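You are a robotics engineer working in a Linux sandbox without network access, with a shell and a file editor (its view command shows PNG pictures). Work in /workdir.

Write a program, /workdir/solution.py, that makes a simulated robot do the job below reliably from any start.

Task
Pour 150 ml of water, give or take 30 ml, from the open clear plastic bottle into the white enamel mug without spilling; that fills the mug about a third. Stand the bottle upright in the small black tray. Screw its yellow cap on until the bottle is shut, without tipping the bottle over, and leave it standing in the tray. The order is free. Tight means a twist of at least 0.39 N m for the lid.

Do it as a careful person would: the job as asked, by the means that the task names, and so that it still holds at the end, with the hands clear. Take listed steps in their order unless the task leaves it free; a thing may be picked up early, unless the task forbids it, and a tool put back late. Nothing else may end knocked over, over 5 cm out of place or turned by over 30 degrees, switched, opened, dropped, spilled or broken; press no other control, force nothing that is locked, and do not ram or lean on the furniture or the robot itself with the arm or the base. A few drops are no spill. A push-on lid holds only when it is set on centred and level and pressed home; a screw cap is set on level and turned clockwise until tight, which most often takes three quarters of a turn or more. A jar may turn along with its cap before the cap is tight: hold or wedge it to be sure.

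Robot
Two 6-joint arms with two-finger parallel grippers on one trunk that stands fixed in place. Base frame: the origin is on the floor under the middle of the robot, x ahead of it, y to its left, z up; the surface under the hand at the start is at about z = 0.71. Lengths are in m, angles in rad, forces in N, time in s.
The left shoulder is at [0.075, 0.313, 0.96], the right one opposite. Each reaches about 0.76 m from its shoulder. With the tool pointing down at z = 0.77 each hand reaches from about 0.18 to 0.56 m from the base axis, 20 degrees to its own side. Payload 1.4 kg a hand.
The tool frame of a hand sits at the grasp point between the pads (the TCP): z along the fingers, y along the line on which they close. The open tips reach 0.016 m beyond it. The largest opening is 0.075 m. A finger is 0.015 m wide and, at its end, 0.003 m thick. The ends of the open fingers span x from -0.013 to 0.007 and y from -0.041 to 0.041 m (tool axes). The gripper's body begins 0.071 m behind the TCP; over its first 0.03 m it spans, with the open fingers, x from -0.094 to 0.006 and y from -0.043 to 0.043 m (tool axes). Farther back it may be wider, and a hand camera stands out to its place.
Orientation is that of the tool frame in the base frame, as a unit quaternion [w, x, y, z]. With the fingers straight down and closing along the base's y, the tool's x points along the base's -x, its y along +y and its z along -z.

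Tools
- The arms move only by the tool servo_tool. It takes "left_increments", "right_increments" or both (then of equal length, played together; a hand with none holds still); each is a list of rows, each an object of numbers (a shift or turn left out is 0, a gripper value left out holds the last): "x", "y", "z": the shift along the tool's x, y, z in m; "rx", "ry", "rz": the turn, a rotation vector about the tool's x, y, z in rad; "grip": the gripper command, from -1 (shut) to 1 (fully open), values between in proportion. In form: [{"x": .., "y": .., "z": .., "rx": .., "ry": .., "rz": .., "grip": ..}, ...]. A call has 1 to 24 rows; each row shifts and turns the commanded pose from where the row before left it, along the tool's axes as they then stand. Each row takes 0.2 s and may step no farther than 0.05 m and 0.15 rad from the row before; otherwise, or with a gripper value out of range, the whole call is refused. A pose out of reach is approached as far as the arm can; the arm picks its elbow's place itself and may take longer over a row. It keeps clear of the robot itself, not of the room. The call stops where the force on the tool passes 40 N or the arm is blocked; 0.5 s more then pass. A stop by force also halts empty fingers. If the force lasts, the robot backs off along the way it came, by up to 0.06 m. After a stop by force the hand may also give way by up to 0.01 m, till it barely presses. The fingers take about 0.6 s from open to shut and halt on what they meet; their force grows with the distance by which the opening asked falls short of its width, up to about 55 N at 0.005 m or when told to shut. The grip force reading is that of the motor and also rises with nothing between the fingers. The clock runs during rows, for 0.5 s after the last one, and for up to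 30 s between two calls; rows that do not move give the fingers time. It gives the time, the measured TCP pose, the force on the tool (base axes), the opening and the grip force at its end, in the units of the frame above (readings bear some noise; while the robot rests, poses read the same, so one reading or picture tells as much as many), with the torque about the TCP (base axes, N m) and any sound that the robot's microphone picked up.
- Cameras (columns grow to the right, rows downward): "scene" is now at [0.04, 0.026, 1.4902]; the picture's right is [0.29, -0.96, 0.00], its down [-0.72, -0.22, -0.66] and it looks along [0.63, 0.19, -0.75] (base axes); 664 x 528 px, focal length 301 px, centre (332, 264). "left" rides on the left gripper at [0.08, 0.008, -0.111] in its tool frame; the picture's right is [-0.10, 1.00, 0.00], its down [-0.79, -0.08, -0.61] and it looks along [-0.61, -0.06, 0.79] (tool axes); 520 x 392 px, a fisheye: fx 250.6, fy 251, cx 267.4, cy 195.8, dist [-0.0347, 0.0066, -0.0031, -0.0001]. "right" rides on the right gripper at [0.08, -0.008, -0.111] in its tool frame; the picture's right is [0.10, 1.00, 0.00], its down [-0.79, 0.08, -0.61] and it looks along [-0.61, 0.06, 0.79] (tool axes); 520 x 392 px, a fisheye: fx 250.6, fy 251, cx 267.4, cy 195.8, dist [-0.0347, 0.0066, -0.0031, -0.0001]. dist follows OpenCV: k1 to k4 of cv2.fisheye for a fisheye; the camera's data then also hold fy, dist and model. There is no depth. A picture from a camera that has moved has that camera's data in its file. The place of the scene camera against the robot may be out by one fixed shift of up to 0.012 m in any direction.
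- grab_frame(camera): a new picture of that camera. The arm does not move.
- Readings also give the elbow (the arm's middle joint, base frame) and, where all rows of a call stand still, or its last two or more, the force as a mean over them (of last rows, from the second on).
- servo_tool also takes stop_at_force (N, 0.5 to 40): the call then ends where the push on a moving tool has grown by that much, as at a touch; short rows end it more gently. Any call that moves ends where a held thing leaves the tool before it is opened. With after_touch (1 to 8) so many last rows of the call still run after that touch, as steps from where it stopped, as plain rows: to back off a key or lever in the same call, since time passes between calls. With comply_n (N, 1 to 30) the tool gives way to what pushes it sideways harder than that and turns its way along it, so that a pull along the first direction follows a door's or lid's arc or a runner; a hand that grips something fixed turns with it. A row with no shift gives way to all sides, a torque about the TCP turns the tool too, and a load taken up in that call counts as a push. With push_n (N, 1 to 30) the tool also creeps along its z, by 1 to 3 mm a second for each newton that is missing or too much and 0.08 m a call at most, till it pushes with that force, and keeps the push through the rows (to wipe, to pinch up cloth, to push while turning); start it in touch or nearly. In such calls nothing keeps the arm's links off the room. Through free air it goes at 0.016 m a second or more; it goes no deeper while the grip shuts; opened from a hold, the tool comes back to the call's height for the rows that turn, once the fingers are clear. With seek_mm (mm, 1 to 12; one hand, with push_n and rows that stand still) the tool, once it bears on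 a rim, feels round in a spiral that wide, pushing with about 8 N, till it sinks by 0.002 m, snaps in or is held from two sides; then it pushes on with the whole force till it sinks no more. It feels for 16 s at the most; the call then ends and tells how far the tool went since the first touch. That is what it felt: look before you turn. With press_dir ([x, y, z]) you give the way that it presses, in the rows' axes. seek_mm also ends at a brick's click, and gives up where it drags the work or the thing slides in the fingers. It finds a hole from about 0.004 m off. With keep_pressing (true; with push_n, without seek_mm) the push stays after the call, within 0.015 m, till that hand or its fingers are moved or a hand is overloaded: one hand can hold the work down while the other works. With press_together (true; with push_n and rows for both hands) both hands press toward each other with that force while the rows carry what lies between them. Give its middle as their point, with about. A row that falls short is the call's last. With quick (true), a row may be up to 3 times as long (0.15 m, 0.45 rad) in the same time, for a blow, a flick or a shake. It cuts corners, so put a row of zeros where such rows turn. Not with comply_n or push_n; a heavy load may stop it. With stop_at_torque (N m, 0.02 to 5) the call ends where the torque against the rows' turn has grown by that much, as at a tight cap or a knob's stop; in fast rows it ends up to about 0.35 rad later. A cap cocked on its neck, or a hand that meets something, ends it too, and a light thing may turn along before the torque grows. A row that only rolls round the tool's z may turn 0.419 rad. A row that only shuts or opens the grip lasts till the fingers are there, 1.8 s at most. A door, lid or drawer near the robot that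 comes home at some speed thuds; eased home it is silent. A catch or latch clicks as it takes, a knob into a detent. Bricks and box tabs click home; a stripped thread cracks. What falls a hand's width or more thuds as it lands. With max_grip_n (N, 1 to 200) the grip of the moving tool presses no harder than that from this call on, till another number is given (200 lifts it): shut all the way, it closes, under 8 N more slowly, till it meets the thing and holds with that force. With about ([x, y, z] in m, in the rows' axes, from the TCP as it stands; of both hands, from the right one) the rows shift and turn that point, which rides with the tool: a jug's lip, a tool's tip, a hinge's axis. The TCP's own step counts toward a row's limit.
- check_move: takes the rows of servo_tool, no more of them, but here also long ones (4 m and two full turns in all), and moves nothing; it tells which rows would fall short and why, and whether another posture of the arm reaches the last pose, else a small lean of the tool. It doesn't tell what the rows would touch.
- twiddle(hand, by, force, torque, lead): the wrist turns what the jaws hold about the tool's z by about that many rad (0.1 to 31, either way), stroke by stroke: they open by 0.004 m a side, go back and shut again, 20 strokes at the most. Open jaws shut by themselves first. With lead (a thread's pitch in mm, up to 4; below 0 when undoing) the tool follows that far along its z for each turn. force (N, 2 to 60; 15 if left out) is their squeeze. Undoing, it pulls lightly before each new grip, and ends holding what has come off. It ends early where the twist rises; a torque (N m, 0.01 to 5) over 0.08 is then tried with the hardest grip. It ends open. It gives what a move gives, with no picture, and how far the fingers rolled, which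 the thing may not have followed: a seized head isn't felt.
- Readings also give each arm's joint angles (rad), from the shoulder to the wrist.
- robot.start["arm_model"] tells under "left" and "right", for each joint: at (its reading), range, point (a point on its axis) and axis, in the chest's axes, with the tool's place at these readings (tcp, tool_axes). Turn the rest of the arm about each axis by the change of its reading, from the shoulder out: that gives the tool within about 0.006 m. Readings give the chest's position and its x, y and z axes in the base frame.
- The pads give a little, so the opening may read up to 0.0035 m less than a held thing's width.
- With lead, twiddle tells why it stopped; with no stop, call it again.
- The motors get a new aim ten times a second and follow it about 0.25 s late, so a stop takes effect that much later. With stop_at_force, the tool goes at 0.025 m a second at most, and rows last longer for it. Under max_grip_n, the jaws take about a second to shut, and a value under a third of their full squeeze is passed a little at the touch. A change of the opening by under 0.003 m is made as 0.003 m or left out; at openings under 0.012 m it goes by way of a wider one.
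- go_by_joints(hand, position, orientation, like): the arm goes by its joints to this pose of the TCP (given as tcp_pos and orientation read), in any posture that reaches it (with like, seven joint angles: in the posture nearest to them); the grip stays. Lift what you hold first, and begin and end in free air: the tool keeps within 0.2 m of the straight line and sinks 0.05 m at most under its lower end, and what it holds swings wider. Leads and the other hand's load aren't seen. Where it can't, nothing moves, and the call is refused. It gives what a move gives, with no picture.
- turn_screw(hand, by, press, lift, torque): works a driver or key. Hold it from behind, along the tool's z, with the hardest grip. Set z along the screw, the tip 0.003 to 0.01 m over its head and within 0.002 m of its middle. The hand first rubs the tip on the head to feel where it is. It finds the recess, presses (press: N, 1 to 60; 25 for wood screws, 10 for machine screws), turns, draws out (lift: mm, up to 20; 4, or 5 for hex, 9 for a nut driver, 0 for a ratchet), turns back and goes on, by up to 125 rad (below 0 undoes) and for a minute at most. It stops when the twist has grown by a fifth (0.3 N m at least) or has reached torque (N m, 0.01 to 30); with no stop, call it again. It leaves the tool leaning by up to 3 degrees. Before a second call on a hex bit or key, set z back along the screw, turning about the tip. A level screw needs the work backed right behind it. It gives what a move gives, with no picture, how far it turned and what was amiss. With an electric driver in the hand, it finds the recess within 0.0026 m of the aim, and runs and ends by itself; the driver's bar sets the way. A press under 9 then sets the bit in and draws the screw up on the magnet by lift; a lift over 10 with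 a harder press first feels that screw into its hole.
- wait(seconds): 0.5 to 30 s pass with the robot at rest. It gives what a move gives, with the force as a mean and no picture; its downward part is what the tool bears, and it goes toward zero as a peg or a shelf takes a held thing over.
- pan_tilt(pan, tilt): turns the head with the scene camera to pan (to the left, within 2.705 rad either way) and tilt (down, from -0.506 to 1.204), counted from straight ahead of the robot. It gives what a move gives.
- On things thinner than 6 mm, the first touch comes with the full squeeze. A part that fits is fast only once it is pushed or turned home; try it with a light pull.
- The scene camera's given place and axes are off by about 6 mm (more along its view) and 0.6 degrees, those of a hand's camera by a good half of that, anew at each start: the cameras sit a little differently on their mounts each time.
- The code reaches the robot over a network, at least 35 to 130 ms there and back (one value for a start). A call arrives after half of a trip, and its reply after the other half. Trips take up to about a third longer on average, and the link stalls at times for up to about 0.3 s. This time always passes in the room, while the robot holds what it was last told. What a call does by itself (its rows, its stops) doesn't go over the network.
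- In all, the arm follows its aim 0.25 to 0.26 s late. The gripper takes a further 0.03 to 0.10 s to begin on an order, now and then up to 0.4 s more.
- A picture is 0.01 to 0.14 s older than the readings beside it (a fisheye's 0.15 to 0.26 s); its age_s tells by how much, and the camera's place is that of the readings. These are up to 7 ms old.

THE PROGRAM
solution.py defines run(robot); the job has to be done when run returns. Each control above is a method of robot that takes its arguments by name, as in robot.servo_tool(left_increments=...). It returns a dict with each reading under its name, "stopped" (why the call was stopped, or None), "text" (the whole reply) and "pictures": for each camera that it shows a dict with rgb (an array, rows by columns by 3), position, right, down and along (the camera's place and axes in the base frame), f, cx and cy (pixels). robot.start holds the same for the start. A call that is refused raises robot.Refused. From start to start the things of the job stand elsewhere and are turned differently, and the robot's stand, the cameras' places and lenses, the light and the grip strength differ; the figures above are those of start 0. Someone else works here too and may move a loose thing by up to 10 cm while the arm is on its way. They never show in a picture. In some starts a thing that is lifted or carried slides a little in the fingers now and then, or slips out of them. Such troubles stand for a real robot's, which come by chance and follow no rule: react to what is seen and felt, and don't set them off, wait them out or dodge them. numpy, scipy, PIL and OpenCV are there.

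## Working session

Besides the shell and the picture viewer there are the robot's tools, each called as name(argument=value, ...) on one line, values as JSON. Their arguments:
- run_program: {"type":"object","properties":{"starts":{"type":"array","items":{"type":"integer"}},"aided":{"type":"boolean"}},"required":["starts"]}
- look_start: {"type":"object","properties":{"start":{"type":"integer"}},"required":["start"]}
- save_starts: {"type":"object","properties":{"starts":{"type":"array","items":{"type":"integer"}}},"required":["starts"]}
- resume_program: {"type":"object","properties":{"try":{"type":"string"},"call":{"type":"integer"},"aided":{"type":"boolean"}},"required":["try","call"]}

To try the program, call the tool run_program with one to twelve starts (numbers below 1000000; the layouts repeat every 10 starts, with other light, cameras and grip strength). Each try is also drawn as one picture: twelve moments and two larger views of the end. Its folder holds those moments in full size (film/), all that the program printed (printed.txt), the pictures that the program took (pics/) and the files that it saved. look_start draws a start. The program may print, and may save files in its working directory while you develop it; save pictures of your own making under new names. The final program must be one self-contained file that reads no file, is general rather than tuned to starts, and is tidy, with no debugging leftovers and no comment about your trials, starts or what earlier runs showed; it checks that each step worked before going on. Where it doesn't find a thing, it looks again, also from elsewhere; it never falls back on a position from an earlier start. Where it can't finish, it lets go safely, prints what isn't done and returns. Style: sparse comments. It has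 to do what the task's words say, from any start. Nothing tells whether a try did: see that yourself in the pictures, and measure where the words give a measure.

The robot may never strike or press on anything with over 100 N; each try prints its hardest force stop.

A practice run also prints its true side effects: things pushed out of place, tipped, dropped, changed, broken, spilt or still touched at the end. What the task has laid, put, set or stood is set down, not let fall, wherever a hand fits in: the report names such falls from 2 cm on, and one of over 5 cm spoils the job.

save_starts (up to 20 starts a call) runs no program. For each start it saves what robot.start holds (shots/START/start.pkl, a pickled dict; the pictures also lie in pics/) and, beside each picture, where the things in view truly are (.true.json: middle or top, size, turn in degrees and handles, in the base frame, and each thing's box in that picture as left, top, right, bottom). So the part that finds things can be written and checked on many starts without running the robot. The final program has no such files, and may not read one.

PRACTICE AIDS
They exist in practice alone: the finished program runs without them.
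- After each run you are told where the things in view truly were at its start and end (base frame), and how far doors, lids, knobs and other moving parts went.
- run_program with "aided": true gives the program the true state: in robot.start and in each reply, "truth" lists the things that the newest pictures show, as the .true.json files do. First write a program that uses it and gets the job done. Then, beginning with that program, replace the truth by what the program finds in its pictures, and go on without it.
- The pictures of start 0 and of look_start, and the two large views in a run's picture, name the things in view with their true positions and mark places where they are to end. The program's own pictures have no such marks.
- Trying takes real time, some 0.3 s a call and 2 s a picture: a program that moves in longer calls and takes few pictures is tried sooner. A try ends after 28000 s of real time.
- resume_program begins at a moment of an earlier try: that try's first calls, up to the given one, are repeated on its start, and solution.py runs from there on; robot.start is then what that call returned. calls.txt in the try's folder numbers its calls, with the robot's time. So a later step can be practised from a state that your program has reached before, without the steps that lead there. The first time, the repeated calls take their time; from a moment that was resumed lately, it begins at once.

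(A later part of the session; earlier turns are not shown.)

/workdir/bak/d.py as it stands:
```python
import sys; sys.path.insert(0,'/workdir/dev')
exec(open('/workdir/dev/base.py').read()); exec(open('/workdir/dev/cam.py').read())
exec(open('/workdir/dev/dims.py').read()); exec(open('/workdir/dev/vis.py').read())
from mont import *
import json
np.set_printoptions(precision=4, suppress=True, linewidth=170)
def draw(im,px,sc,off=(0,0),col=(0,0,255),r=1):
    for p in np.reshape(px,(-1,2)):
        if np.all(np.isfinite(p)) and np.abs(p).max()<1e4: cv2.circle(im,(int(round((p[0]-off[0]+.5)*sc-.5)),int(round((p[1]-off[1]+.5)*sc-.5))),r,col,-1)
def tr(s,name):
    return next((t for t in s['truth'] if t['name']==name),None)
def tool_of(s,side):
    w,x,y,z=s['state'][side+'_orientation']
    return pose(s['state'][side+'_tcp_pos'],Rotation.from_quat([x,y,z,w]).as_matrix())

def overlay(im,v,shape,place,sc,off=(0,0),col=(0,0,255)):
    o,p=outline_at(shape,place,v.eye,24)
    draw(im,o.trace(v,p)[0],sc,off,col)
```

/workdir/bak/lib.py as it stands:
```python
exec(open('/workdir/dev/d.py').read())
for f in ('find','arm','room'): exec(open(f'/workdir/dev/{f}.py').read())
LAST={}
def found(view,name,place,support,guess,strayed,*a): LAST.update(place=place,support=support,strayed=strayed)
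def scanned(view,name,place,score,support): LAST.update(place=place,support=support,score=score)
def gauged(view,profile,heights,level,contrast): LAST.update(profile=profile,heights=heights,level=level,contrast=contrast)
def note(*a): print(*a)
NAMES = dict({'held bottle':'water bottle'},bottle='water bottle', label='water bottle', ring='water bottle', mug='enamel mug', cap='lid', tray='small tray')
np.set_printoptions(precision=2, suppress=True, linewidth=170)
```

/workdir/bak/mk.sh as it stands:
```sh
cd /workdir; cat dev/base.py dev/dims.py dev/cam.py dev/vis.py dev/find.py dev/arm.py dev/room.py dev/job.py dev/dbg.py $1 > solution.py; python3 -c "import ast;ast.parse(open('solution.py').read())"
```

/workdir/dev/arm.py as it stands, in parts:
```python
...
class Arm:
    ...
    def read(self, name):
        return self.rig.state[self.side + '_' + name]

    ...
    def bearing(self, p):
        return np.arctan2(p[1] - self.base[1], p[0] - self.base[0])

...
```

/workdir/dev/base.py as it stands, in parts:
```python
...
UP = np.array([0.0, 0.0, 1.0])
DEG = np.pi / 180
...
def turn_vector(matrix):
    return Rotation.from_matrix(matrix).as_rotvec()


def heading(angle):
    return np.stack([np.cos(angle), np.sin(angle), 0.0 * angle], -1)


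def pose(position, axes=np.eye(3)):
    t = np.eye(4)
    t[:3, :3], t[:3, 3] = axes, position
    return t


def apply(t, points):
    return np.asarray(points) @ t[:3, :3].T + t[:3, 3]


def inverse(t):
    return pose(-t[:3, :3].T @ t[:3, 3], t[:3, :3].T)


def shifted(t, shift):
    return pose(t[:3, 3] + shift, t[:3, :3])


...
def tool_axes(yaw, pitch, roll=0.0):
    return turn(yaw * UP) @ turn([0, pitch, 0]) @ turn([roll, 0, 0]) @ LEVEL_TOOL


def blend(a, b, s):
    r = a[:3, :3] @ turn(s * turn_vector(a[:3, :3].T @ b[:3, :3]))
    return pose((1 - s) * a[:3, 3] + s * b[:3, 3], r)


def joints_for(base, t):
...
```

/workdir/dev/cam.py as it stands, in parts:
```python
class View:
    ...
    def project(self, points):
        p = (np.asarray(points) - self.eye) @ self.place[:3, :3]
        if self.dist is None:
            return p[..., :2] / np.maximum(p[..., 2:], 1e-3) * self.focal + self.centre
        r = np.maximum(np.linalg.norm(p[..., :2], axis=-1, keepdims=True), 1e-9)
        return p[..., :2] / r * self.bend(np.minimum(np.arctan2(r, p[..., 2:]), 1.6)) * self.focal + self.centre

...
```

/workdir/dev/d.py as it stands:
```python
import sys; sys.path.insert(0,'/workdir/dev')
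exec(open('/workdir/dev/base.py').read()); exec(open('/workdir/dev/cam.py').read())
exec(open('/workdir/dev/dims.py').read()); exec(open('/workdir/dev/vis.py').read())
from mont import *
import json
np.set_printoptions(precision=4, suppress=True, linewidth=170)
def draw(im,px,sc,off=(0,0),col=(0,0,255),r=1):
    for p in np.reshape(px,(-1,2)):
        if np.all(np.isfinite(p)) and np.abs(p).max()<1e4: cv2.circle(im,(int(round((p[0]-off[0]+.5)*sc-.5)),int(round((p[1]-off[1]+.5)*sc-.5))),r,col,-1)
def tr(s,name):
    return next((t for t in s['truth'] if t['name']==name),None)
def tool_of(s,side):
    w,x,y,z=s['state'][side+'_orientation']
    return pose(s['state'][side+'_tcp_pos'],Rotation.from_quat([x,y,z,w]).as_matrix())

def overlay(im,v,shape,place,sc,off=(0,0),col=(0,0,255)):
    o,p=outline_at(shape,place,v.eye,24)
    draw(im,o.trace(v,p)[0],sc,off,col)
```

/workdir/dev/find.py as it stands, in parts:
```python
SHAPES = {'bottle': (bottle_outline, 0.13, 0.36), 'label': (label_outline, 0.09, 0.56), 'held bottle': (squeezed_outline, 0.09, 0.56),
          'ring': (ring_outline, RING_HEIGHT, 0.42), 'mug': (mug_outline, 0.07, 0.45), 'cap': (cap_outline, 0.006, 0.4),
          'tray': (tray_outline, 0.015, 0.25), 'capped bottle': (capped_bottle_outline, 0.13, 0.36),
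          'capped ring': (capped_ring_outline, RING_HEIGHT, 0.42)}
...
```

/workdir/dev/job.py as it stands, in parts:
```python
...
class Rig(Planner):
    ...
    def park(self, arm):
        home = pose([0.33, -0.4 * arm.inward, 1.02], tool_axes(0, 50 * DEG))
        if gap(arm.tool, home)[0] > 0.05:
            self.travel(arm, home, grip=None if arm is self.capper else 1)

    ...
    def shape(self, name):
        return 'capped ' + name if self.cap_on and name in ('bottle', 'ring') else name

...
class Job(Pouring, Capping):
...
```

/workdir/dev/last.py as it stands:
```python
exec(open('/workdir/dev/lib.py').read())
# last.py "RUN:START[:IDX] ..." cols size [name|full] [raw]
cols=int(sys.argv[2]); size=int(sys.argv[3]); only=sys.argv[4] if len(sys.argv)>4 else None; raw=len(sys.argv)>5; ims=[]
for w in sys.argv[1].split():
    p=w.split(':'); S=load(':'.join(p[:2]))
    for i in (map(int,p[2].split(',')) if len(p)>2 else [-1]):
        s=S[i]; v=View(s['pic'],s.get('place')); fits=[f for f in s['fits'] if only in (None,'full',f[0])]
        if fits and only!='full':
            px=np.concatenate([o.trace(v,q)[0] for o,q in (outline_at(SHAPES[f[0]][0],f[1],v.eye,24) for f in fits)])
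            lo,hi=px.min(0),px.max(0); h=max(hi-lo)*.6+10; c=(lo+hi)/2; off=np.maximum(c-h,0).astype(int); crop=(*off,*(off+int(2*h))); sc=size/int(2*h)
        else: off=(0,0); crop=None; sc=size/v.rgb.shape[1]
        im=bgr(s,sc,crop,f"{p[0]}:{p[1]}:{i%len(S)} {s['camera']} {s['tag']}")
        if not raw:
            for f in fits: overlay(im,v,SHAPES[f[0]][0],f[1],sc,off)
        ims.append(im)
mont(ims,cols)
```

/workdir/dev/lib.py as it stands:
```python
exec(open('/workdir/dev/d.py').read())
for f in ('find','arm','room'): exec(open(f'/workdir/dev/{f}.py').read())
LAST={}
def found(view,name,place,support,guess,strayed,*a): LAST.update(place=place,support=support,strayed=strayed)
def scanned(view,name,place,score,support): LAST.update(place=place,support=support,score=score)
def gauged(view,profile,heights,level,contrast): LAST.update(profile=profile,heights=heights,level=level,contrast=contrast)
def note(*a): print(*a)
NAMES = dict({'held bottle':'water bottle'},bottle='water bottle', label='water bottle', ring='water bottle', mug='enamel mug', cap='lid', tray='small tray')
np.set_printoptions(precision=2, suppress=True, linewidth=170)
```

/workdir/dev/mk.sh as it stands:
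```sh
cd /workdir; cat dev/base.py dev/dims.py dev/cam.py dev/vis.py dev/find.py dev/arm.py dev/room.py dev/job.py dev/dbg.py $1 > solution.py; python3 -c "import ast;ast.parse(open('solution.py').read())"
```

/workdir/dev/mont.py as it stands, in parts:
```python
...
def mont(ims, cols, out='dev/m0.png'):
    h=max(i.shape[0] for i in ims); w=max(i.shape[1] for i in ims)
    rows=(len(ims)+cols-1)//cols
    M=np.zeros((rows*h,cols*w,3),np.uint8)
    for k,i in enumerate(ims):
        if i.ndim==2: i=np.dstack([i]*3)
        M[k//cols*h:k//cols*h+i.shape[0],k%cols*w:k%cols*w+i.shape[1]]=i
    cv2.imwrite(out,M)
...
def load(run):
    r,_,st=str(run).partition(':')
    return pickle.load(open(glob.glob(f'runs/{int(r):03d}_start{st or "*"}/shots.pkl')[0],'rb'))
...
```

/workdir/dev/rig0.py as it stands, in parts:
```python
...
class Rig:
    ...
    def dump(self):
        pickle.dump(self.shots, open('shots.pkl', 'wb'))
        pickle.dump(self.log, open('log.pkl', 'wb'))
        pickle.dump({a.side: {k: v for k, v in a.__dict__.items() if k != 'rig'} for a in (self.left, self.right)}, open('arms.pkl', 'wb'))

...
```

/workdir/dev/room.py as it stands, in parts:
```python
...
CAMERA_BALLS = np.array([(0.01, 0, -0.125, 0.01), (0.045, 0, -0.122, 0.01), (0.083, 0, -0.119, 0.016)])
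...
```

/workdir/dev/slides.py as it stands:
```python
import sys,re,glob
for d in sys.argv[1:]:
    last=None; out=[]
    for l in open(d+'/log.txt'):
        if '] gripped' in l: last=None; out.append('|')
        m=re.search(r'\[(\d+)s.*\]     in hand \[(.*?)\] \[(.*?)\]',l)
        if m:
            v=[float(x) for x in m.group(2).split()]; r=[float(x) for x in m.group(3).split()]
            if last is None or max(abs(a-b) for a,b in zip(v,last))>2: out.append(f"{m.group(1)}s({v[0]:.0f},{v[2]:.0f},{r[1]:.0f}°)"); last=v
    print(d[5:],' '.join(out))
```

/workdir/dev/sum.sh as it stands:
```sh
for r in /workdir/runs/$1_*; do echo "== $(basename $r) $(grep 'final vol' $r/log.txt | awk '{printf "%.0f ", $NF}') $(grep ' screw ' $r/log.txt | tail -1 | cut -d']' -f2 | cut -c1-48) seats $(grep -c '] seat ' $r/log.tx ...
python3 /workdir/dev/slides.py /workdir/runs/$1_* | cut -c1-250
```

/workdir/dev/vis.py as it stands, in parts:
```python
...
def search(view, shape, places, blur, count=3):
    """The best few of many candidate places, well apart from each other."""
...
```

```bash
cd /workdir && sed -i 's/grep "TROUBLE\\|!!" $r\/log.txt | cut -c1-200;/grep "TROUBLE" $r\/log.txt | cut -c1-120; grep "!!" $r\/log.txt | grep -v "left the tool" | cut -c1-200 | head -3;/; s/python3 \/workdir\/dev\/slides.py \/workdir\/runs\/$1_\*/cd \/workdir; python3 dev\/slides.py runs\/$1_*/' dev/sum.sh && grep -v "!! short\|mount" runs/032_start36/log.txt | head -32 | cut -c1-210; python3 - <<'EOF'
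exec(open('/workdir/dev/lib.py').read())
S=load('032:36')
for s in S[:5]:
    st=s['state']; print(s['camera'], st['left_tcp_pos'], st['left_joint angles'], st['left_elbow'])
import pickle
print(pickle.load(open('/workdir/shots/6/start.pkl','rb'))['arm_model']['left'])
EOF
```

```text
[8s c4 p0]   scan tray [492.03  49.  ] score 0.36 [1.   0.33 1.   0.52] err [6.03 0.  ]
[8s c4 p0]   scan bottle [459.19 179.22] score 0.59 [0.9  0.59 0.89 0.67] err [6.19 1.22]
[8s c4 p0]   scan mug [ 614.11 -105.42] score 0.52 [0.64 0.64 0.74] err [ 7.11 10.58]
[8s c4 p0] plans [('left', np.float64(0.027), np.float64(0.019)), ('right', np.float64(0.013), np.float64(0.02))]
[20s c8 p1]   bottle [454.08 168.8  852.28] moved [ -5.12 -10.42  12.28] sup [0.87 0.5  0.97 0.8 ] stray 0.3
[20s c8 p1] align left [14.49  0.56  1.86] [ 3.05 -1.36  2.72]
[22s c11 p2]   bottle [459.13 180.18 840.06] moved [-0.07  0.96  0.06] sup [0.79 0.36 0.99 0.8 ] stray 0.1
[22s c11 p2] align left [15.64  0.19  3.89] [ 3.23 -1.74  2.83]
[23s c12 p2]       settle 161.2 [  381.23   891.09    -2.94 -1513.82  -282.28   563.92] lead [ 3.   9.  -7.5 -7.  -7.   5. ] lag [ 3.   9.  -7.5 -7.  -7.   5. ]
[24s c13 p2]       settle 161.2 [  380.92   893.48    -5.5  -1508.22  -281.02   559.84] lead [ 3.   9.  -7.5 -7.  -7.   5. ] lag [ 3.   9.  -7.5 -7.  -7.   5. ]
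[25s c14 p2]       settle 161.1 [  380.92   893.15    -5.75 -1507.63  -281.02   559.84] lead [ 3.   9.  -7.5 -7.  -7.   5. ] lag [ 3.   9.  -7.5 -7.  -7.   5. ]
[26s c15 p2]       settle 161.1 [  380.92   893.15    -5.75 -1507.63  -281.02   559.84] lead [ 3.   9.  -7.5 -7.  -7.   5. ] lag [ 3.   9.  -7.5 -7.  -7.   5. ] end
[28s c18 p3]   label [459.07 179.57 800.04] moved [-0.12  0.35  0.04] sup [0.33 0.98 0.79] stray 0.0
[28s c18 p3]       settle 194.0 [  516.     930.25  -100.82 -1522.82  -409.04   642.29] lead [  3.31   6.61  -4.94 -12.61  -8.26   9.08] lag [ 3.   9.  -7.5 -7.  -7.   5. ]
[29s c19 p3]       settle 194.0 [  516.     930.25  -100.82 -1522.82  -409.04   642.29] lead [ 3.   9.  -7.5 -7.  -7.   5. ] lag [ 3.   9.  -7.5 -7.  -7.   5. ]
[29s c20 p3]       settle 194.0 [  516.     930.25  -100.82 -1522.82  -409.04   642.29] lead [ 3.   9.  -7.5 -7.  -7.   5. ] lag [ 3.   9.  -7.5 -7.  -7.   5. ]
[30s c21 p3]       settle 193.9 [  515.79   930.46  -101.58 -1521.58  -408.92   641.58] lead [ 3.   9.  -7.5 -7.  -7.   5. ] lag [ 3.   9.  -7.5 -7.  -7.   5. ] end
[31s c23 p4]   label [458.95 179.54 800.1 ] moved [-0.12 -0.03  0.06] sup [0.37 0.98 0.79] stray 0.0
[31s c23 p4]       settle 193.8 [  515.67   930.75  -100.52 -1523.96  -409.     640.62] lead [ 3.   9.  -7.5 -7.  -7.   5. ] lag [ 3.   9.  -7.5 -7.  -7.   5. ]
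[32s c24 p4]       settle 193.8 [  515.67   930.75  -100.52 -1523.96  -409.     640.62] lead [ 3.   9.  -7.5 -7.  -7.   5. ] lag [ 3.   9.  -7.5 -7.  -7.   5. ]
[33s c25 p4]       settle 193.8 [  515.67   930.75  -100.52 -1523.96  -409.     640.62] lead [ 3.   9.  -7.5 -7.  -7.   5. ] lag [ 3.   9.  -7.5 -7.  -7.   5. ]
[34s c26 p4]       settle 193.8 [  515.67   930.75  -100.52 -1523.96  -409.     640.62] lead [ 3.   9.  -7.5 -7.  -7.   5. ] lag [ 3.   9.  -7.5 -7.  -7.   5. ] end
[37s c27 p4] gripped left [306.77 168.78 931.65] err [-155.94  -12.07  113.55] W 0.05 lead 13 w 0.0 ('true', [0.453, 0.178, 0.816], 0)
[43s c31 p4] TROUBLE the fingers did not close on the bottle
[53s c35 p5]   scan tray [492.08  48.58] score 0.36 [1.   0.28 1.   0.77] err [ 6.08 -0.42]
[53s c35 p5]   scan bottle [459.19 179.37] score 0.59 [0.83 0.57 0.9  0.68] err [6.19 1.37]
[53s c35 p5]   scan mug [ 614.09 -105.47] score 0.51 [0.67 0.64 0.76] err [ 7.09 10.53]
[53s c35 p5] plans [('left', np.float64(0.025), np.float64(0.019)), ('right', np.float64(0.013), np.float64(0.02))]
[65s c39 p6]   bottle [459.29 178.86 839.65] moved [ 0.1  -0.51 -0.35] sup [0.76 0.   0.99 0.79] stray 0.0
[65s c39 p6] align left [13.93 -0.4   0.96] [ 3.08 -1.14  2.74]
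[67s c42 p7]   bottle [459.31 180.25 839.98] moved [ 0.12  0.88 -0.02] sup [0.87 0.   0.98 0.78] stray 0.1
[67s c42 p7] align left [13.94 -1.46  1.17] [ 3.12 -1.16  2.78]
scene [0.3298, 0.3994, 1.0208] [-0.469, -0.368, 0.0, 2.063, 0.803, 1.274, -0.372] [-0.0069, 0.2661, 1.2059]
left [0.295, 0.1638, 0.9352] [1.119, -0.255, 0.0, 2.658, 0.152, 2.887, 0.96] [0.0401, 0.3421, 1.215]
left [0.2963, 0.1622, 0.9358] [1.117, -0.253, 0.0, 2.66, 0.131, 2.887, 0.955] [0.0401, 0.3411, 1.2161]
left [0.2962, 0.1623, 0.9357] [1.117, -0.253, 0.0, 2.66, 0.131, 2.887, 0.955] [0.0401, 0.3411, 1.2161]
left [0.2962, 0.1624, 0.9356] [1.117, -0.253, 0.0, 2.66, 0.131, 2.887, 0.955] [0.0401, 0.3411, 1.2161]
{'at': [-0.70441, 0.06039, 0.0, 1.55369, 1.52053, 1.58179, -0.70145], 'range': [[-2.58309, 3.01942], [-1.53589, 2.05949], [0.0, 0.0], [0.03491, 3.05433], [-1.53589, 1.53589], [0.03491, 3.10669], [-2.05949, 2.05949]], 'point': [[0.06, 0.3, -0.0409], [0.0753, 0.3129, 0.0], [0.0753, 0.3129, 0.0], [0.0874, 0.3233, 0.2635], [0.2759, 0.4834, 0.3129], [0.3064, 0.5094, 0.2391], [0.2762, 0.4842, 0.2036]], 'axis': [[0.0, 0.0, -1.0], [-0.6476, 0.762, 0.0], [0.0, 0.0, 0.0], [-0.6476, 0.762, 0.0], [-0.6476, 0.762, 0.0], [0.762, 0.6476, 0.007], [0.0019, -0.0129, 0.9999]], 'slides': [False, False, False, False, False, False, False], 'tcp': [0.232, 0.4858, 0.0727], 'tool_axes': [[-1.0, -0.0031, 0.0018], [-0.003, 0.9999, 0.013], [-0.0019, 0.0129, -0.9999]]}
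```

View /workdir/runs/032_start36/film.png

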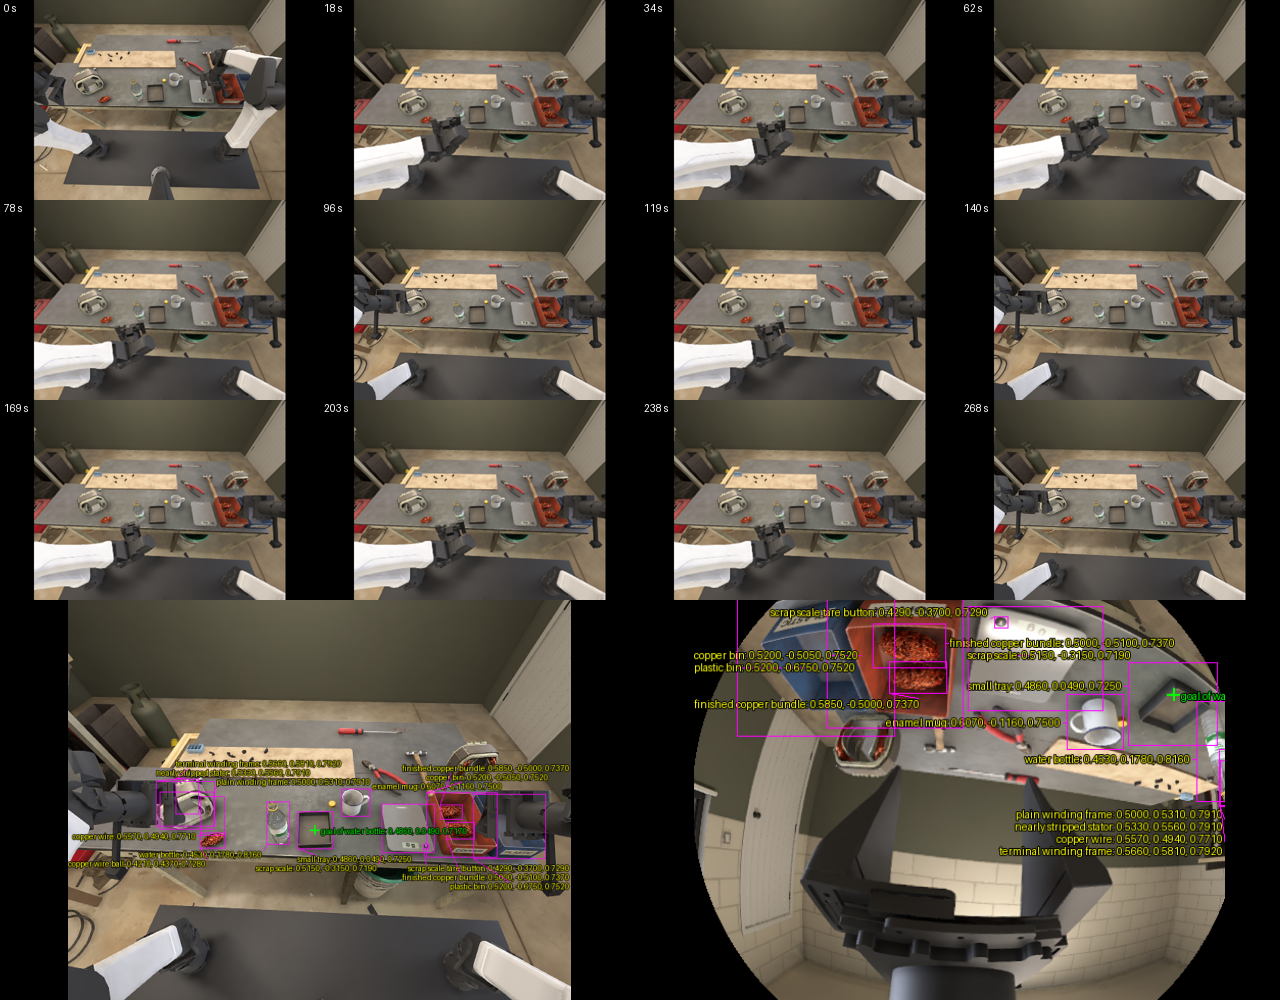

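```bash
cd /workdir && cat > dev/e12.py <<'EOF'

def run(robot):
    import re
    job = Job(robot)
    for a in job.arms: job.park(a)
    out = []
    rnd = np.random.default_rng(0)
    for i in range(260):
        arm = job.arms[i % 2]
        y = -arm.inward * rnd.uniform(-0.1, 0.45); z = rnd.uniform(0.8, 1.1); pitch = rnd.choice([12, 12, 12, 30, 50]) * DEG
        p0 = np.array([0.52, y, z]); yaw = arm.bearing(p0) + rnd.uniform(-0.7, 0.7)
        t0 = pose(p0, tool_axes(yaw, pitch))
        if joints_for(arm.base, t0)[1] < 0.005: continue
        ts = [blend(arm.aim, shifted(t0, max(0, 1.0 - z) * UP), 1.0), t0] + [shifted(t0, -0.014 * k * heading(yaw)) for k in range(1, 23)]
        rows, last = [], arm.aim
        for t in ts:
            s = inverse(last) @ t; last = t
            rows.append(dict(zip(('x', 'y', 'z', 'rx', 'ry', 'rz'), np.r_[s[:3, 3], turn_vector(s[:3, :3])].tolist())))
        try:
            r = robot.check_move(**{arm.side + '_increments': rows})
        except robot.Refused as e:
            print('refused', e); continue
        if i < 4: print(r['text'][:600])
        out.append((arm.side, arm.base, ts, r['text']))
    pickle.dump(out, open('cm.pkl', 'wb'))
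EOF
sh dev/mk.sh dev/e12.py
```

```text
(no output)
```

run_program(starts=[36], aided=true)

```text
start 36: the program ran to its end; ended at 22 s after 259 calls; force stops 0; side effects: none; picture: runs/033_start36/film.png
truly, at the start (base frame, m): water bottle middle [0.453, 0.178, 0.816], turned -29.0 degrees; enamel mug middle [0.607, -0.116, 0.75], turned -77.0 degrees; small tray middle [0.486, 0.049, 0.725], turned -175.0 degrees; scrap scale tare button middle [0.429, -0.37, 0.729], slid to -0.0 (shut 0.0, open 0.002); scrap scale middle [0.515, -0.315, 0.719], turned -90.0 degrees; finished copper bundle middle [0.5, -0.51, 0.737], turned -105.0 degrees; copper bin middle [0.52, -0.505, 0.752], turned -90.0 degrees; finished copper bundle middle [0.585, -0.5, 0.737], turned -80.0 degrees; copper wire ball middle [0.421, 0.437, 0.728], turned -62.0 degrees; plain winding frame middle [0.5, 0.531, 0.791], turned -53.0 degrees; nearly stripped stator middle [0.533, 0.556, 0.791], turned -53.0 degrees; lid middle [0.62, -0.02, 0.716], turned -90.0 degrees; pliers handle middle [0.769, -0.262, 0.721], turned to 0.0 degrees (shut 0.0, open 32.0); terminal winding frame middle [0.566, 0.581, 0.792], turned -53.0 degrees; copper wire middle [0.557, 0.494, 0.771]; plastic bin middle [0.52, -0.675, 0.752], turned -90.0 degrees
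truly, at the end (base frame, m): water bottle middle [0.453, 0.178, 0.816], turned -29.0 degrees; enamel mug middle [0.607, -0.116, 0.75], turned -77.0 degrees; small tray middle [0.486, 0.049, 0.725], turned -175.0 degrees; copper wire ball middle [0.421, 0.437, 0.728], turned -62.0 degrees; scrap scale tare button middle [0.429, -0.37, 0.729], slid to -0.0 (shut 0.0, open 0.002); plain winding frame middle [0.5, 0.531, 0.791], turned -53.0 degrees; nearly stripped stator middle [0.533, 0.556, 0.791], turned -53.0 degrees; copper wire middle [0.557, 0.494, 0.771]; finished copper bundle middle [0.5, -0.51, 0.737], turned -105.0 degrees; copper bin middle [0.52, -0.505, 0.752], turned -90.0 degrees; scrap scale middle [0.515, -0.315, 0.719], turned -90.0 degrees; terminal winding frame middle [0.566, 0.581, 0.792], turned -53.0 degrees; finished copper bundle middle [0.585, -0.5, 0.737], turned -80.0 degrees; plastic bin middle [0.52, -0.675, 0.752], turned -90.0 degrees
truly, parts that move: scrap scale tare button slides from 0 (shut) to 2 (open) mm: -0 at the start, -0 to -0 on the way, -0 at the end; pliers handle turns from 0 (shut) to 32 (open) degrees: 0 at the start, 0 to 0 on the way, 0 at the end
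left hand would fall short: row 20, 21, 22, 23, 24 (row 20: joint 6 at its end (1 is at the shoulder); short by 0.012 m and 0.0 rad; no clear posture reaches the last pose from here; it does with the tool turned by [0.157, 0.105, 0.175] rad about the base axes)
right hand would fall short: row 24 (row 24: joint 4 at its end (1 is at the shoulder); short by 0.007 m and 0.0 rad; no clear posture reaches the last pose from here; it does with the tool turned by [-0.052, 0.175, -0.175] rad about the base axes)
left hand would fall short: row 23, 24 (row 23: joint 6 at its end (1 is at the shoulder); short by 0.009 m and 0.0 rad; no clear posture reaches the last pose from here; it does with the tool turned by [-0.052, -0.017, -0.262] rad about the base axes)
```

```bash
cd /workdir && cat > dev/t22.py <<'EOF'
exec(open('/workdir/dev/lib.py').read())
import re,collections
D=pickle.load(open('/workdir/runs/033_start36/cm.pkl','rb'))
C=collections.Counter(); rows=[]
for side,base,ts,text in D:
    m=re.search(r'\(row (\d+): ([^;]*);',text)
    why=re.sub(r'\(.*','',m.group(2)) if m else 'ok'
    C[why]+=1
    if m and 'joint' not in why:
        k=int(m.group(1))-1
        t=ts[k]; cam=apply(t,CAMERA_BALLS[-1,:3]); q,_=joints_for(base,t)
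        rows.append((cam[2],side[0],k,why[-18:],(cam*1000).round(),q.round(2)))
print(C)
for r in sorted(rows,key=lambda r:r[0])[::2]: print(*r[1:])
EOF
python3 dev/t22.py | cut -c1-150 | head -60
```

```text
Counter({'ok': 116, "the arm would meet the robot's body": 45, 'joint 4 at its end ': 42, 'joint 6 at its end ': 30, 'joint 3 at its end ': 13, 'joint
r 17 t the robot's body [177. -61. 788.] [ 1.19  0.34  2.52 -0.14 -1.34  1.14]
r 17 t the robot's body [170. -50. 803.] [ 1.23  0.29  2.53 -0.25 -1.32  0.99]
r 16 t the robot's body [166.  23. 810.] [ 1.19  0.47  2.19 -0.11 -0.92  0.87]
l 16 t the robot's body [167. 138. 813.] [-0.9   0.1   2.85 -0.69  0.67 -0.47]
r 16 t the robot's body [ 181. -152.  821.] [ 0.98  0.02  2.99 -0.96 -1.1   0.43]
l 17 t the robot's body [168.  93. 841.] [-1.17 -0.01  2.71 -0.35  1.27 -0.76]
l 16 t the robot's body [171. 420. 843.] [ 0.61  0.02  2.73 -0.23 -0.33  0.43]
r 17 t the robot's body [168.   2. 844.] [ 1.28  0.29  2.46 -0.74 -1.06  0.38]
l 16 t the robot's body [169. 269. 846.] [-0.26 -0.53  3.09 -0.46  0.1  -0.06]
l 16 t the robot's body [176. -58. 847.] [-1.31  0.43  2.15 -0.35  1.22 -0.63]
r 17 t the robot's body [ 176. -258.  856.] [ 0.11 -0.21  2.85 -0.15 -0.28  0.35]
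l 21 t the robot's body [170. 162. 857.] [-0.94 -0.33  3.07 -0.94  0.36 -0.08]
r 22 t the robot's body [ 167. -354.  861.] [-0.09 -0.33  2.87  0.04  0.43 -0.59]
l 17 t the robot's body [169. 423. 863.] [ 0.95 -0.49  2.99 -0.45 -1.11  0.44]
r 17 t the robot's body [ 163. -165.  866.] [ 1.02 -0.46  3.02 -0.63 -0.93  0.29]
l 21 t the robot's body [105. 243. 893.] [-0.55 -0.69  2.89  0.29  0.25 -0.3 ]
r 19 t the robot's body [ 129. -296.  934.] [ 0.   -1.16  2.82  0.44 -0.15  0.09]
l 20 t the robot's body [134. 304. 952.] [-0.04 -1.11  2.73  0.49 -0.27  0.16]
l 20 t the robot's body [138. 293. 970.] [-0.02 -1.39  2.74  0.44 -0.27  0.06]
l 22 t the robot's body [101. 362. 978.] [ 1.21 -1.3   2.66  0.59 -0.98  0.32]
r 21 t the robot's body [ 129. -293.  993.] [ 0.01 -1.37  2.64  0.52  0.32 -0.07]
l 20 t the robot's body [ 121.  299. 1004.] [-0.05 -1.38  2.59  0.57  0.12 -0.03]
l 23 t the robot's body [ 100.  263. 1012.] [-0.98 -1.35  2.54  0.65  0.65 -0.16]
```

```bash
cd /workdir && grep -v "level\|mount\|  mug\|tilt\|volume\|settle" runs/032_start38/log.txt | sed -n '30,75p' | cut -c1-170; grep -v "level\|mount\|  mug\|tilt\|volume\|settle" runs/032_start38/log.txt | grep -B7 "been moved" | cut -c1-170; python3 dev/last.py "032:38:19,20,24,88" 4 400 full
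```

```text
[68s c44 p10]   scan mug [607.15 -93.83] score 0.29 [0.32 0.13 1.  ] err [-112.85    1.17]
[73s c46 p11]   scan tray [ 555.68 -124.93] score 0.20 [0.32 0.12 0.61 0.5 ] err [ 11.68 -37.93]
[84s c50 p12]   scan tray [562.48 -85.87] score 0.42 [0.42 0.81 0.81 0.5 ] err [18.48  1.13]
[94s c54 p13]   bottle [545.4  -76.73 862.57] moved [-24.33   9.92  19.07] sup [0.84 0.7  1.   1.  ] stray 0.6
[94s c54 p13] align right [24.61 -3.33 -3.94] [ 2.52 -1.32 -2.18]
[97s c57 p14]   bottle [567.46 -83.88 845.12] moved [-2.26  2.78  1.62] sup [0.69 0.82 0.91 0.92] stray 0.2
[97s c57 p14] align right [27.47 -4.55 -0.23] [ 3.62 -1.65 -2.96]
[104s c64 p15]   label [567.98 -83.91 804.98] moved [-1.74  2.74  1.48] sup [0.84 0.88 0.92] stray 0.3
[107s c68 p16]   label [568.32 -83.73 806.05] moved [0.34 0.18 1.06] sup [0.81 0.84 0.86] stray 0.1
[109s c69 p16] gripped right [570.84 -80.7  823.14] err [-0.37  0.57  0.19] W 0.32 lead 23 w 0.0589 ('true', [0.548, -0.078, 0.82], 0)
[113s c71 p16] !! servo_tool stopped in row 3 (right hand): the held thing left the tool; the commanded pose is now the measured one None
[113s c71 p16] down right [576.43 -75.45 882.98] err [0. 0. 0.] W 0.00 lead 16 w 0.0405 ('true', [0.547, -0.074, 0.821], 1)
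[117s c75 p16] TROUBLE the right arm stopped: stopped in row 3 (right hand): the held thing left the tool; the commanded pose is now the measured one
[125s c79 p17]   scan tray [ 501.49 -125.88] score 0.20 [0.39 0.   0.83 0.38] err [-42.51 -38.88]
[125s c79 p17]   scan bottle [567.44 -82.12] score 0.64 [0.57 0.69 0.76 1.  ] err [21.44 -9.12]
[125s c79 p17]   scan mug [743.91 -88.98] score 0.28 [0.35 0.39 0.71] err [23.91  6.02]
[125s c79 p17] plans [('left', np.float64(0.026), np.float64(-0.03)), ('right', np.float64(0.007), np.float64(0.02))]
[135s c82 p18]   bottle [562.33 -75.93 844.35] moved [-5.11  6.2   4.35] sup [0.55 0.86 1.   0.98] stray 0.2
[135s c82 p18] align left [  6.97 -13.1   -1.15] [-1.47  2.22  3.08]
[138s c85 p19]   bottle [566.46 -82.49 841.18] moved [-0.97 -0.37  1.18] sup [0.53 1.   0.97 0.81] stray 0.1
[138s c85 p19] align left [  5.99 -14.12   1.26] [-0.7   3.04  3.53]
[142s c89 p20]   label [564.93 -84.74 802.46] moved [-2.51 -2.62  2.46] sup [0.79 0.52 0.31] stray 0.3
[146s c93 p20] TROUBLE the left camera does not see the label where it should be
[152s c96 p21]   scan tray [ 501.56 -125.89] score 0.19 [0.4  0.01 0.83 0.38] err [-42.44 -38.89]
[152s c96 p21]   scan bottle [567.52 -81.97] score 0.65 [0.59 0.66 0.81 1.  ] err [21.52 -8.97]
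[152s c96 p21]   scan mug [743.86 -88.87] score 0.25 [0.34 0.42 0.72] err [23.86  6.13]
[152s c96 p21] plans [('left', np.float64(0.026), np.float64(-0.022)), ('right', np.float64(0.007), np.float64(0.02))]
[162s c99 p22]   bottle [569.18 -80.41 837.58] moved [ 1.66  1.56 -2.42] sup [0.59 0.84 1.   0.94] stray 0.1
[162s c99 p22] align left [  9.04 -12.51  -2.05] [-1.5   1.67  3.19]
[165s c102 p23]   bottle [566.67 -83.59 841.37] moved [-0.85 -1.62  1.37] sup [0.48 1.   0.96 0.72] stray 0.1
[165s c102 p23] align left [  7.04 -13.12   2.18] [-0.29  2.9   3.89]
[170s c107 p24]   label [564.72 -83.7  802.6 ] moved [-2.8  -1.73  2.6 ] sup [0.87 0.51 0.24] stray 0.3
[174s c111 p24] TROUBLE the left camera does not see the label where it should be
[180s c114 p25]   scan tray [ 543.43 -439.04] score 0.22 [0.1  0.46 0.69 0.18] err [  -0.57 -352.04]
[180s c114 p25]   scan bottle [567.32 -82.3 ] score 0.64 [0.6  0.67 0.76 1.  ] err [21.32 -9.3 ]
[180s c114 p25]   scan mug [744.25 -88.84] score 0.23 [0.35 0.36 0.73] err [24.25  6.16]
[186s c116 p26]   scan tray [ 556.38 -125.12] score 0.23 [0.41 0.04 0.57 0.5 ] err [ 12.38 -38.12]
[197s c120 p27]   scan tray [561.58 -80.44] score 0.31 [0.79 0.54 0.37 0.82] err [17.58  6.56]
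[197s c120 p27] plans [('left', np.float64(0.026), np.float64(-0.021)), ('right', np.float64(0.028), np.float64(0.02))]
[207s c124 p28]   bottle [570.72 -84.21 840.02] moved [ 3.4  -1.91 -3.48] sup [0.92 0.68 1.   0.96] stray 0.1
[207s c124 p28] align right [24.72 -7.68 -6.53] [ 1.88 -0.52 -2.09]
[210s c127 p29]   bottle [564.65 -79.98 844.94] moved [-2.67  2.32  1.44] sup [0.73 0.8  0.93 0.91] stray 0.2
[210s c127 p29] align right [27.99 -7.53  0.02] [ 3.64 -1.16 -3.02]
[215s c132 p30]   label [566.12 -79.93 805.03] moved [-1.19  2.37  1.53] sup [0.81 0.71 0.91] stray 0.3
[219s c137 p31]   label [566.55 -81.23 805.72] moved [ 0.43 -1.3   0.69] sup [0.86 0.89 0.9 ] stray 0.2
[221s c138 p31] gripped right [569.06 -77.66 822.4 ] err [ 0.14 -0.74 -0.61] W 0.31 lead 19 w 0.0591 ('true', [0.546, -0.073, 0.82], 0)
[378s c274 p85] align left [ 19.71 -17.37   3.87] [0.04 0.78 2.07]
[381s c277 p86]   bottle [569.54 -89.68 844.21] moved [-0.48 -0.55  0.71] sup [0.92 0.87 0.82 0.83] stray 0.1
[381s c277 p86] align left [ 20.42 -17.64   3.52] [0.15 0.83 2.16]
[382s c279 p87]   cap [ 6.47 -0.5   9.98] moved [ 0.28 -0.17 -1.5 ] sup [0.99 0.95 0.42] stray 0.1
[382s c279 p87]     cap in hand True [-4.15 -0.41  0.99] [ 0.81  1.04 -0.01]
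[390s c283 p88]   bottle [571.34 -87.59 838.89] moved [ 1.33  1.54 -4.61] sup [0.93 0.66 1.   0.97] stray 0.1
[390s c283 p88] align right [ 36.62 -16.11 -10.05] [ 1.64  2.31 -2.26]
[390s c283 p88] TROUBLE the bottle seems to have been moved
```

View /workdir/dev/m0.png

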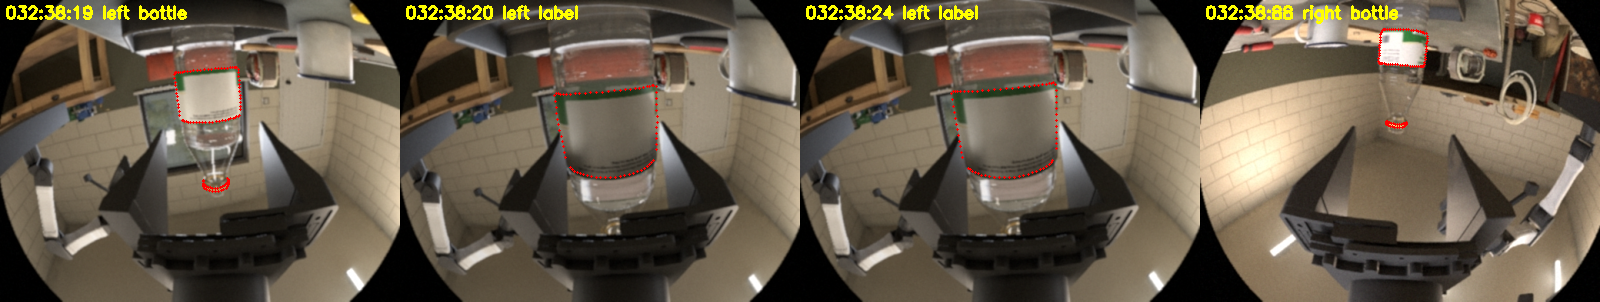

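```bash
cd /workdir && grep "scan" runs/032_start38/log.txt | cut -c1-120; cat > dev/sc.py <<'EOF'
exec(open('/workdir/dev/lib.py').read())
# sc.py "RUN:START:i,j ..." cols size [raw]: scene crops around the work area
cols=int(sys.argv[2]); size=int(sys.argv[3]); raw=len(sys.argv)>4; ims=[]
for w in sys.argv[1].split():
    p=w.split(':'); S=load(':'.join(p[:2]))
    for i in map(int,p[2].split(',')):
        s=S[i]; v=View(s['pic'],s.get('place'))
        if s['camera']=='scene':
            c=v.project([0.6,-0.03,0.75]); h=62; off=(c-h).astype(int); crop=(*off,*(off+2*h)); sc=size/(2*h)
        else: off=(0,0); crop=None; sc=size/v.rgb.shape[1]
        im=bgr(s,sc,crop,f"{p[0]}:{p[1]}:{i%len(S)} {s['camera']} {s['tag']}")
        if not raw:
            for f in s['fits']: overlay(im,v,SHAPES[f[0]][0],f[1],sc,off)
        ims.append(im)
mont(ims,cols)
EOF
python3 dev/sc.py "032:38:0,7,10,11,17,25" 3 500
```

```text
[8s c4 p0]   scan tray [560.7  -93.75] score 0.24 [1.   0.21 0.96 0.7 ] err [17.7  -6.75]
[8s c4 p0]   scan bottle [551.85 130.43] score 0.49 [0.64 0.39 0.92 0.51] err [18.85 -4.57]
[8s c4 p0]   scan mug [743.2 -89.3] score 0.38 [0.43 0.43 0.87] err [23.2  5.7]
[41s c27 p6]   scan tray [560.73 -93.77] score 0.24 [1.   0.19 1.   0.7 ] err [17.73 -6.77]
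[41s c27 p6]   scan mug [743.45 -89.24] score 0.38 [0.43 0.42 0.87] err [23.45  5.76]
[68s c44 p10]   scan tray [ 492.72 -446.25] score 0.22 [0.28 0.58 0.13 0.4 ] err [ -51.28 -359.25]
[68s c44 p10]   scan bottle [569.72 -86.65] score 0.60 [0.62 0.62 0.75 0.96] err [21.72 -8.65]
[68s c44 p10]   scan mug [607.15 -93.83] score 0.29 [0.32 0.13 1.  ] err [-112.85    1.17]
[73s c46 p11]   scan tray [ 555.68 -124.93] score 0.20 [0.32 0.12 0.61 0.5 ] err [ 11.68 -37.93]
[84s c50 p12]   scan tray [562.48 -85.87] score 0.42 [0.42 0.81 0.81 0.5 ] err [18.48  1.13]
[125s c79 p17]   scan tray [ 501.49 -125.88] score 0.20 [0.39 0.   0.83 0.38] err [-42.51 -38.88]
[125s c79 p17]   scan bottle [567.44 -82.12] score 0.64 [0.57 0.69 0.76 1.  ] err [21.44 -9.12]
[125s c79 p17]   scan mug [743.91 -88.98] score 0.28 [0.35 0.39 0.71] err [23.91  6.02]
[152s c96 p21]   scan tray [ 501.56 -125.89] score 0.19 [0.4  0.01 0.83 0.38] err [-42.44 -38.89]
[152s c96 p21]   scan bottle [567.52 -81.97] score 0.65 [0.59 0.66 0.81 1.  ] err [21.52 -8.97]
[152s c96 p21]   scan mug [743.86 -88.87] score 0.25 [0.34 0.42 0.72] err [23.86  6.13]
[180s c114 p25]   scan tray [ 543.43 -439.04] score 0.22 [0.1  0.46 0.69 0.18] err [  -0.57 -352.04]
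[180s c114 p25]   scan bottle [567.32 -82.3 ] score 0.64 [0.6  0.67 0.76 1.  ] err [21.32 -9.3 ]
[180s c114 p25]   scan mug [744.25 -88.84] score 0.23 [0.35 0.36 0.73] err [24.25  6.16]
[186s c116 p26]   scan tray [ 556.38 -125.12] score 0.23 [0.41 0.04 0.57 0.5 ] err [ 12.38 -38.12]
[197s c120 p27]   scan tray [561.58 -80.44] score 0.31 [0.79 0.54 0.37 0.82] err [17.58  6.56]
[301s c226 p71]   scan tray [561.56 -93.97] score 0.24 [1.   0.64 1.   0.21] err [17.56 -6.97]
[301s c226 p71]   scan mug [742.96 -89.54] score 0.35 [0.43 0.42 0.85] err [22.96  5.46]
[301s c226 p71]   scan cap [692.26  23.91] score 0.91 [1. 1. 1.] err [22.26 -6.09]
[307s c230 p73]   scan tray [561.47 -94.  ] score 0.24 [1.   0.63 1.   0.19] err [17.47 -7.  ]
[307s c230 p73]   scan mug [743.25 -89.32] score 0.34 [0.43 0.4  0.87] err [23.25  5.68]
[334s c248 p77]   scan tray [ 557.1 -125.4] score 0.22 [0.33 0.17 0.58 0.5 ] err [ 13.1 -38.4]
[334s c248 p77]   scan bottle [570.55 -89.69] score 0.63 [0.54 0.75 0.77 1.  ] err [22.55 -8.69]
[334s c248 p77]   scan mug [743.84 -87.99] score 0.34 [0.34 0.36 0.76] err [23.84  7.01]
[334s c248 p77]   scan cap [692.24  23.91] score 0.91 [1. 1. 1.] None None
[339s c250 p78]   scan tray [ 556.48 -125.36] score 0.22 [0.4  0.16 0.6  0.5 ] err [ 12.48 -38.36]
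[368s c271 p84]   scan tray [561.07 -94.94] score 0.19 [1.   0.8  0.26 0.14] err [17.07 -7.94]
[368s c271 p84]   scan bottle [570.02 -89.13] score 0.67 [0.63 0.75 0.74 0.83] err [22.02 -8.13]
[368s c271 p84]   scan mug [743.62 -88.4 ] score 0.31 [0.37 0.35 0.83] err [23.62  6.6 ]
[402s c287 p89]   scan tray [561.14 -95.07] score 0.19 [1.   0.76 0.25 0.15] err [17.14 -8.07]
[402s c287 p89]   scan bottle [570.54 -89.68] score 0.66 [0.64 0.74 0.77 0.96] err [22.54 -8.68]
[402s c287 p89]   scan mug [743.62 -88.36] score 0.32 [0.33 0.38 0.78] err [23.62  6.64]
[532s c391 p103]   scan tray [ 557.97 -124.95] score 0.21 [0.38 0.17 0.58 0.5 ] err [ 12.97 -37.95]
[532s c391 p103]   scan capped bottle [573.87 -87.37] score 0.82 [1.   1.   1.   0.55 0.78 0.83] err [22.87 -8.37]
[532s c391 p103]   scan mug [744.2  -88.44] score 0.25 [0.36 0.35 0.39] err [24.2   6.56]
[537s c393 p104]   scan mug [741.98 -89.21] score 0.22 [0.3  0.37 0.7 ] err [21.98  5.79]
```

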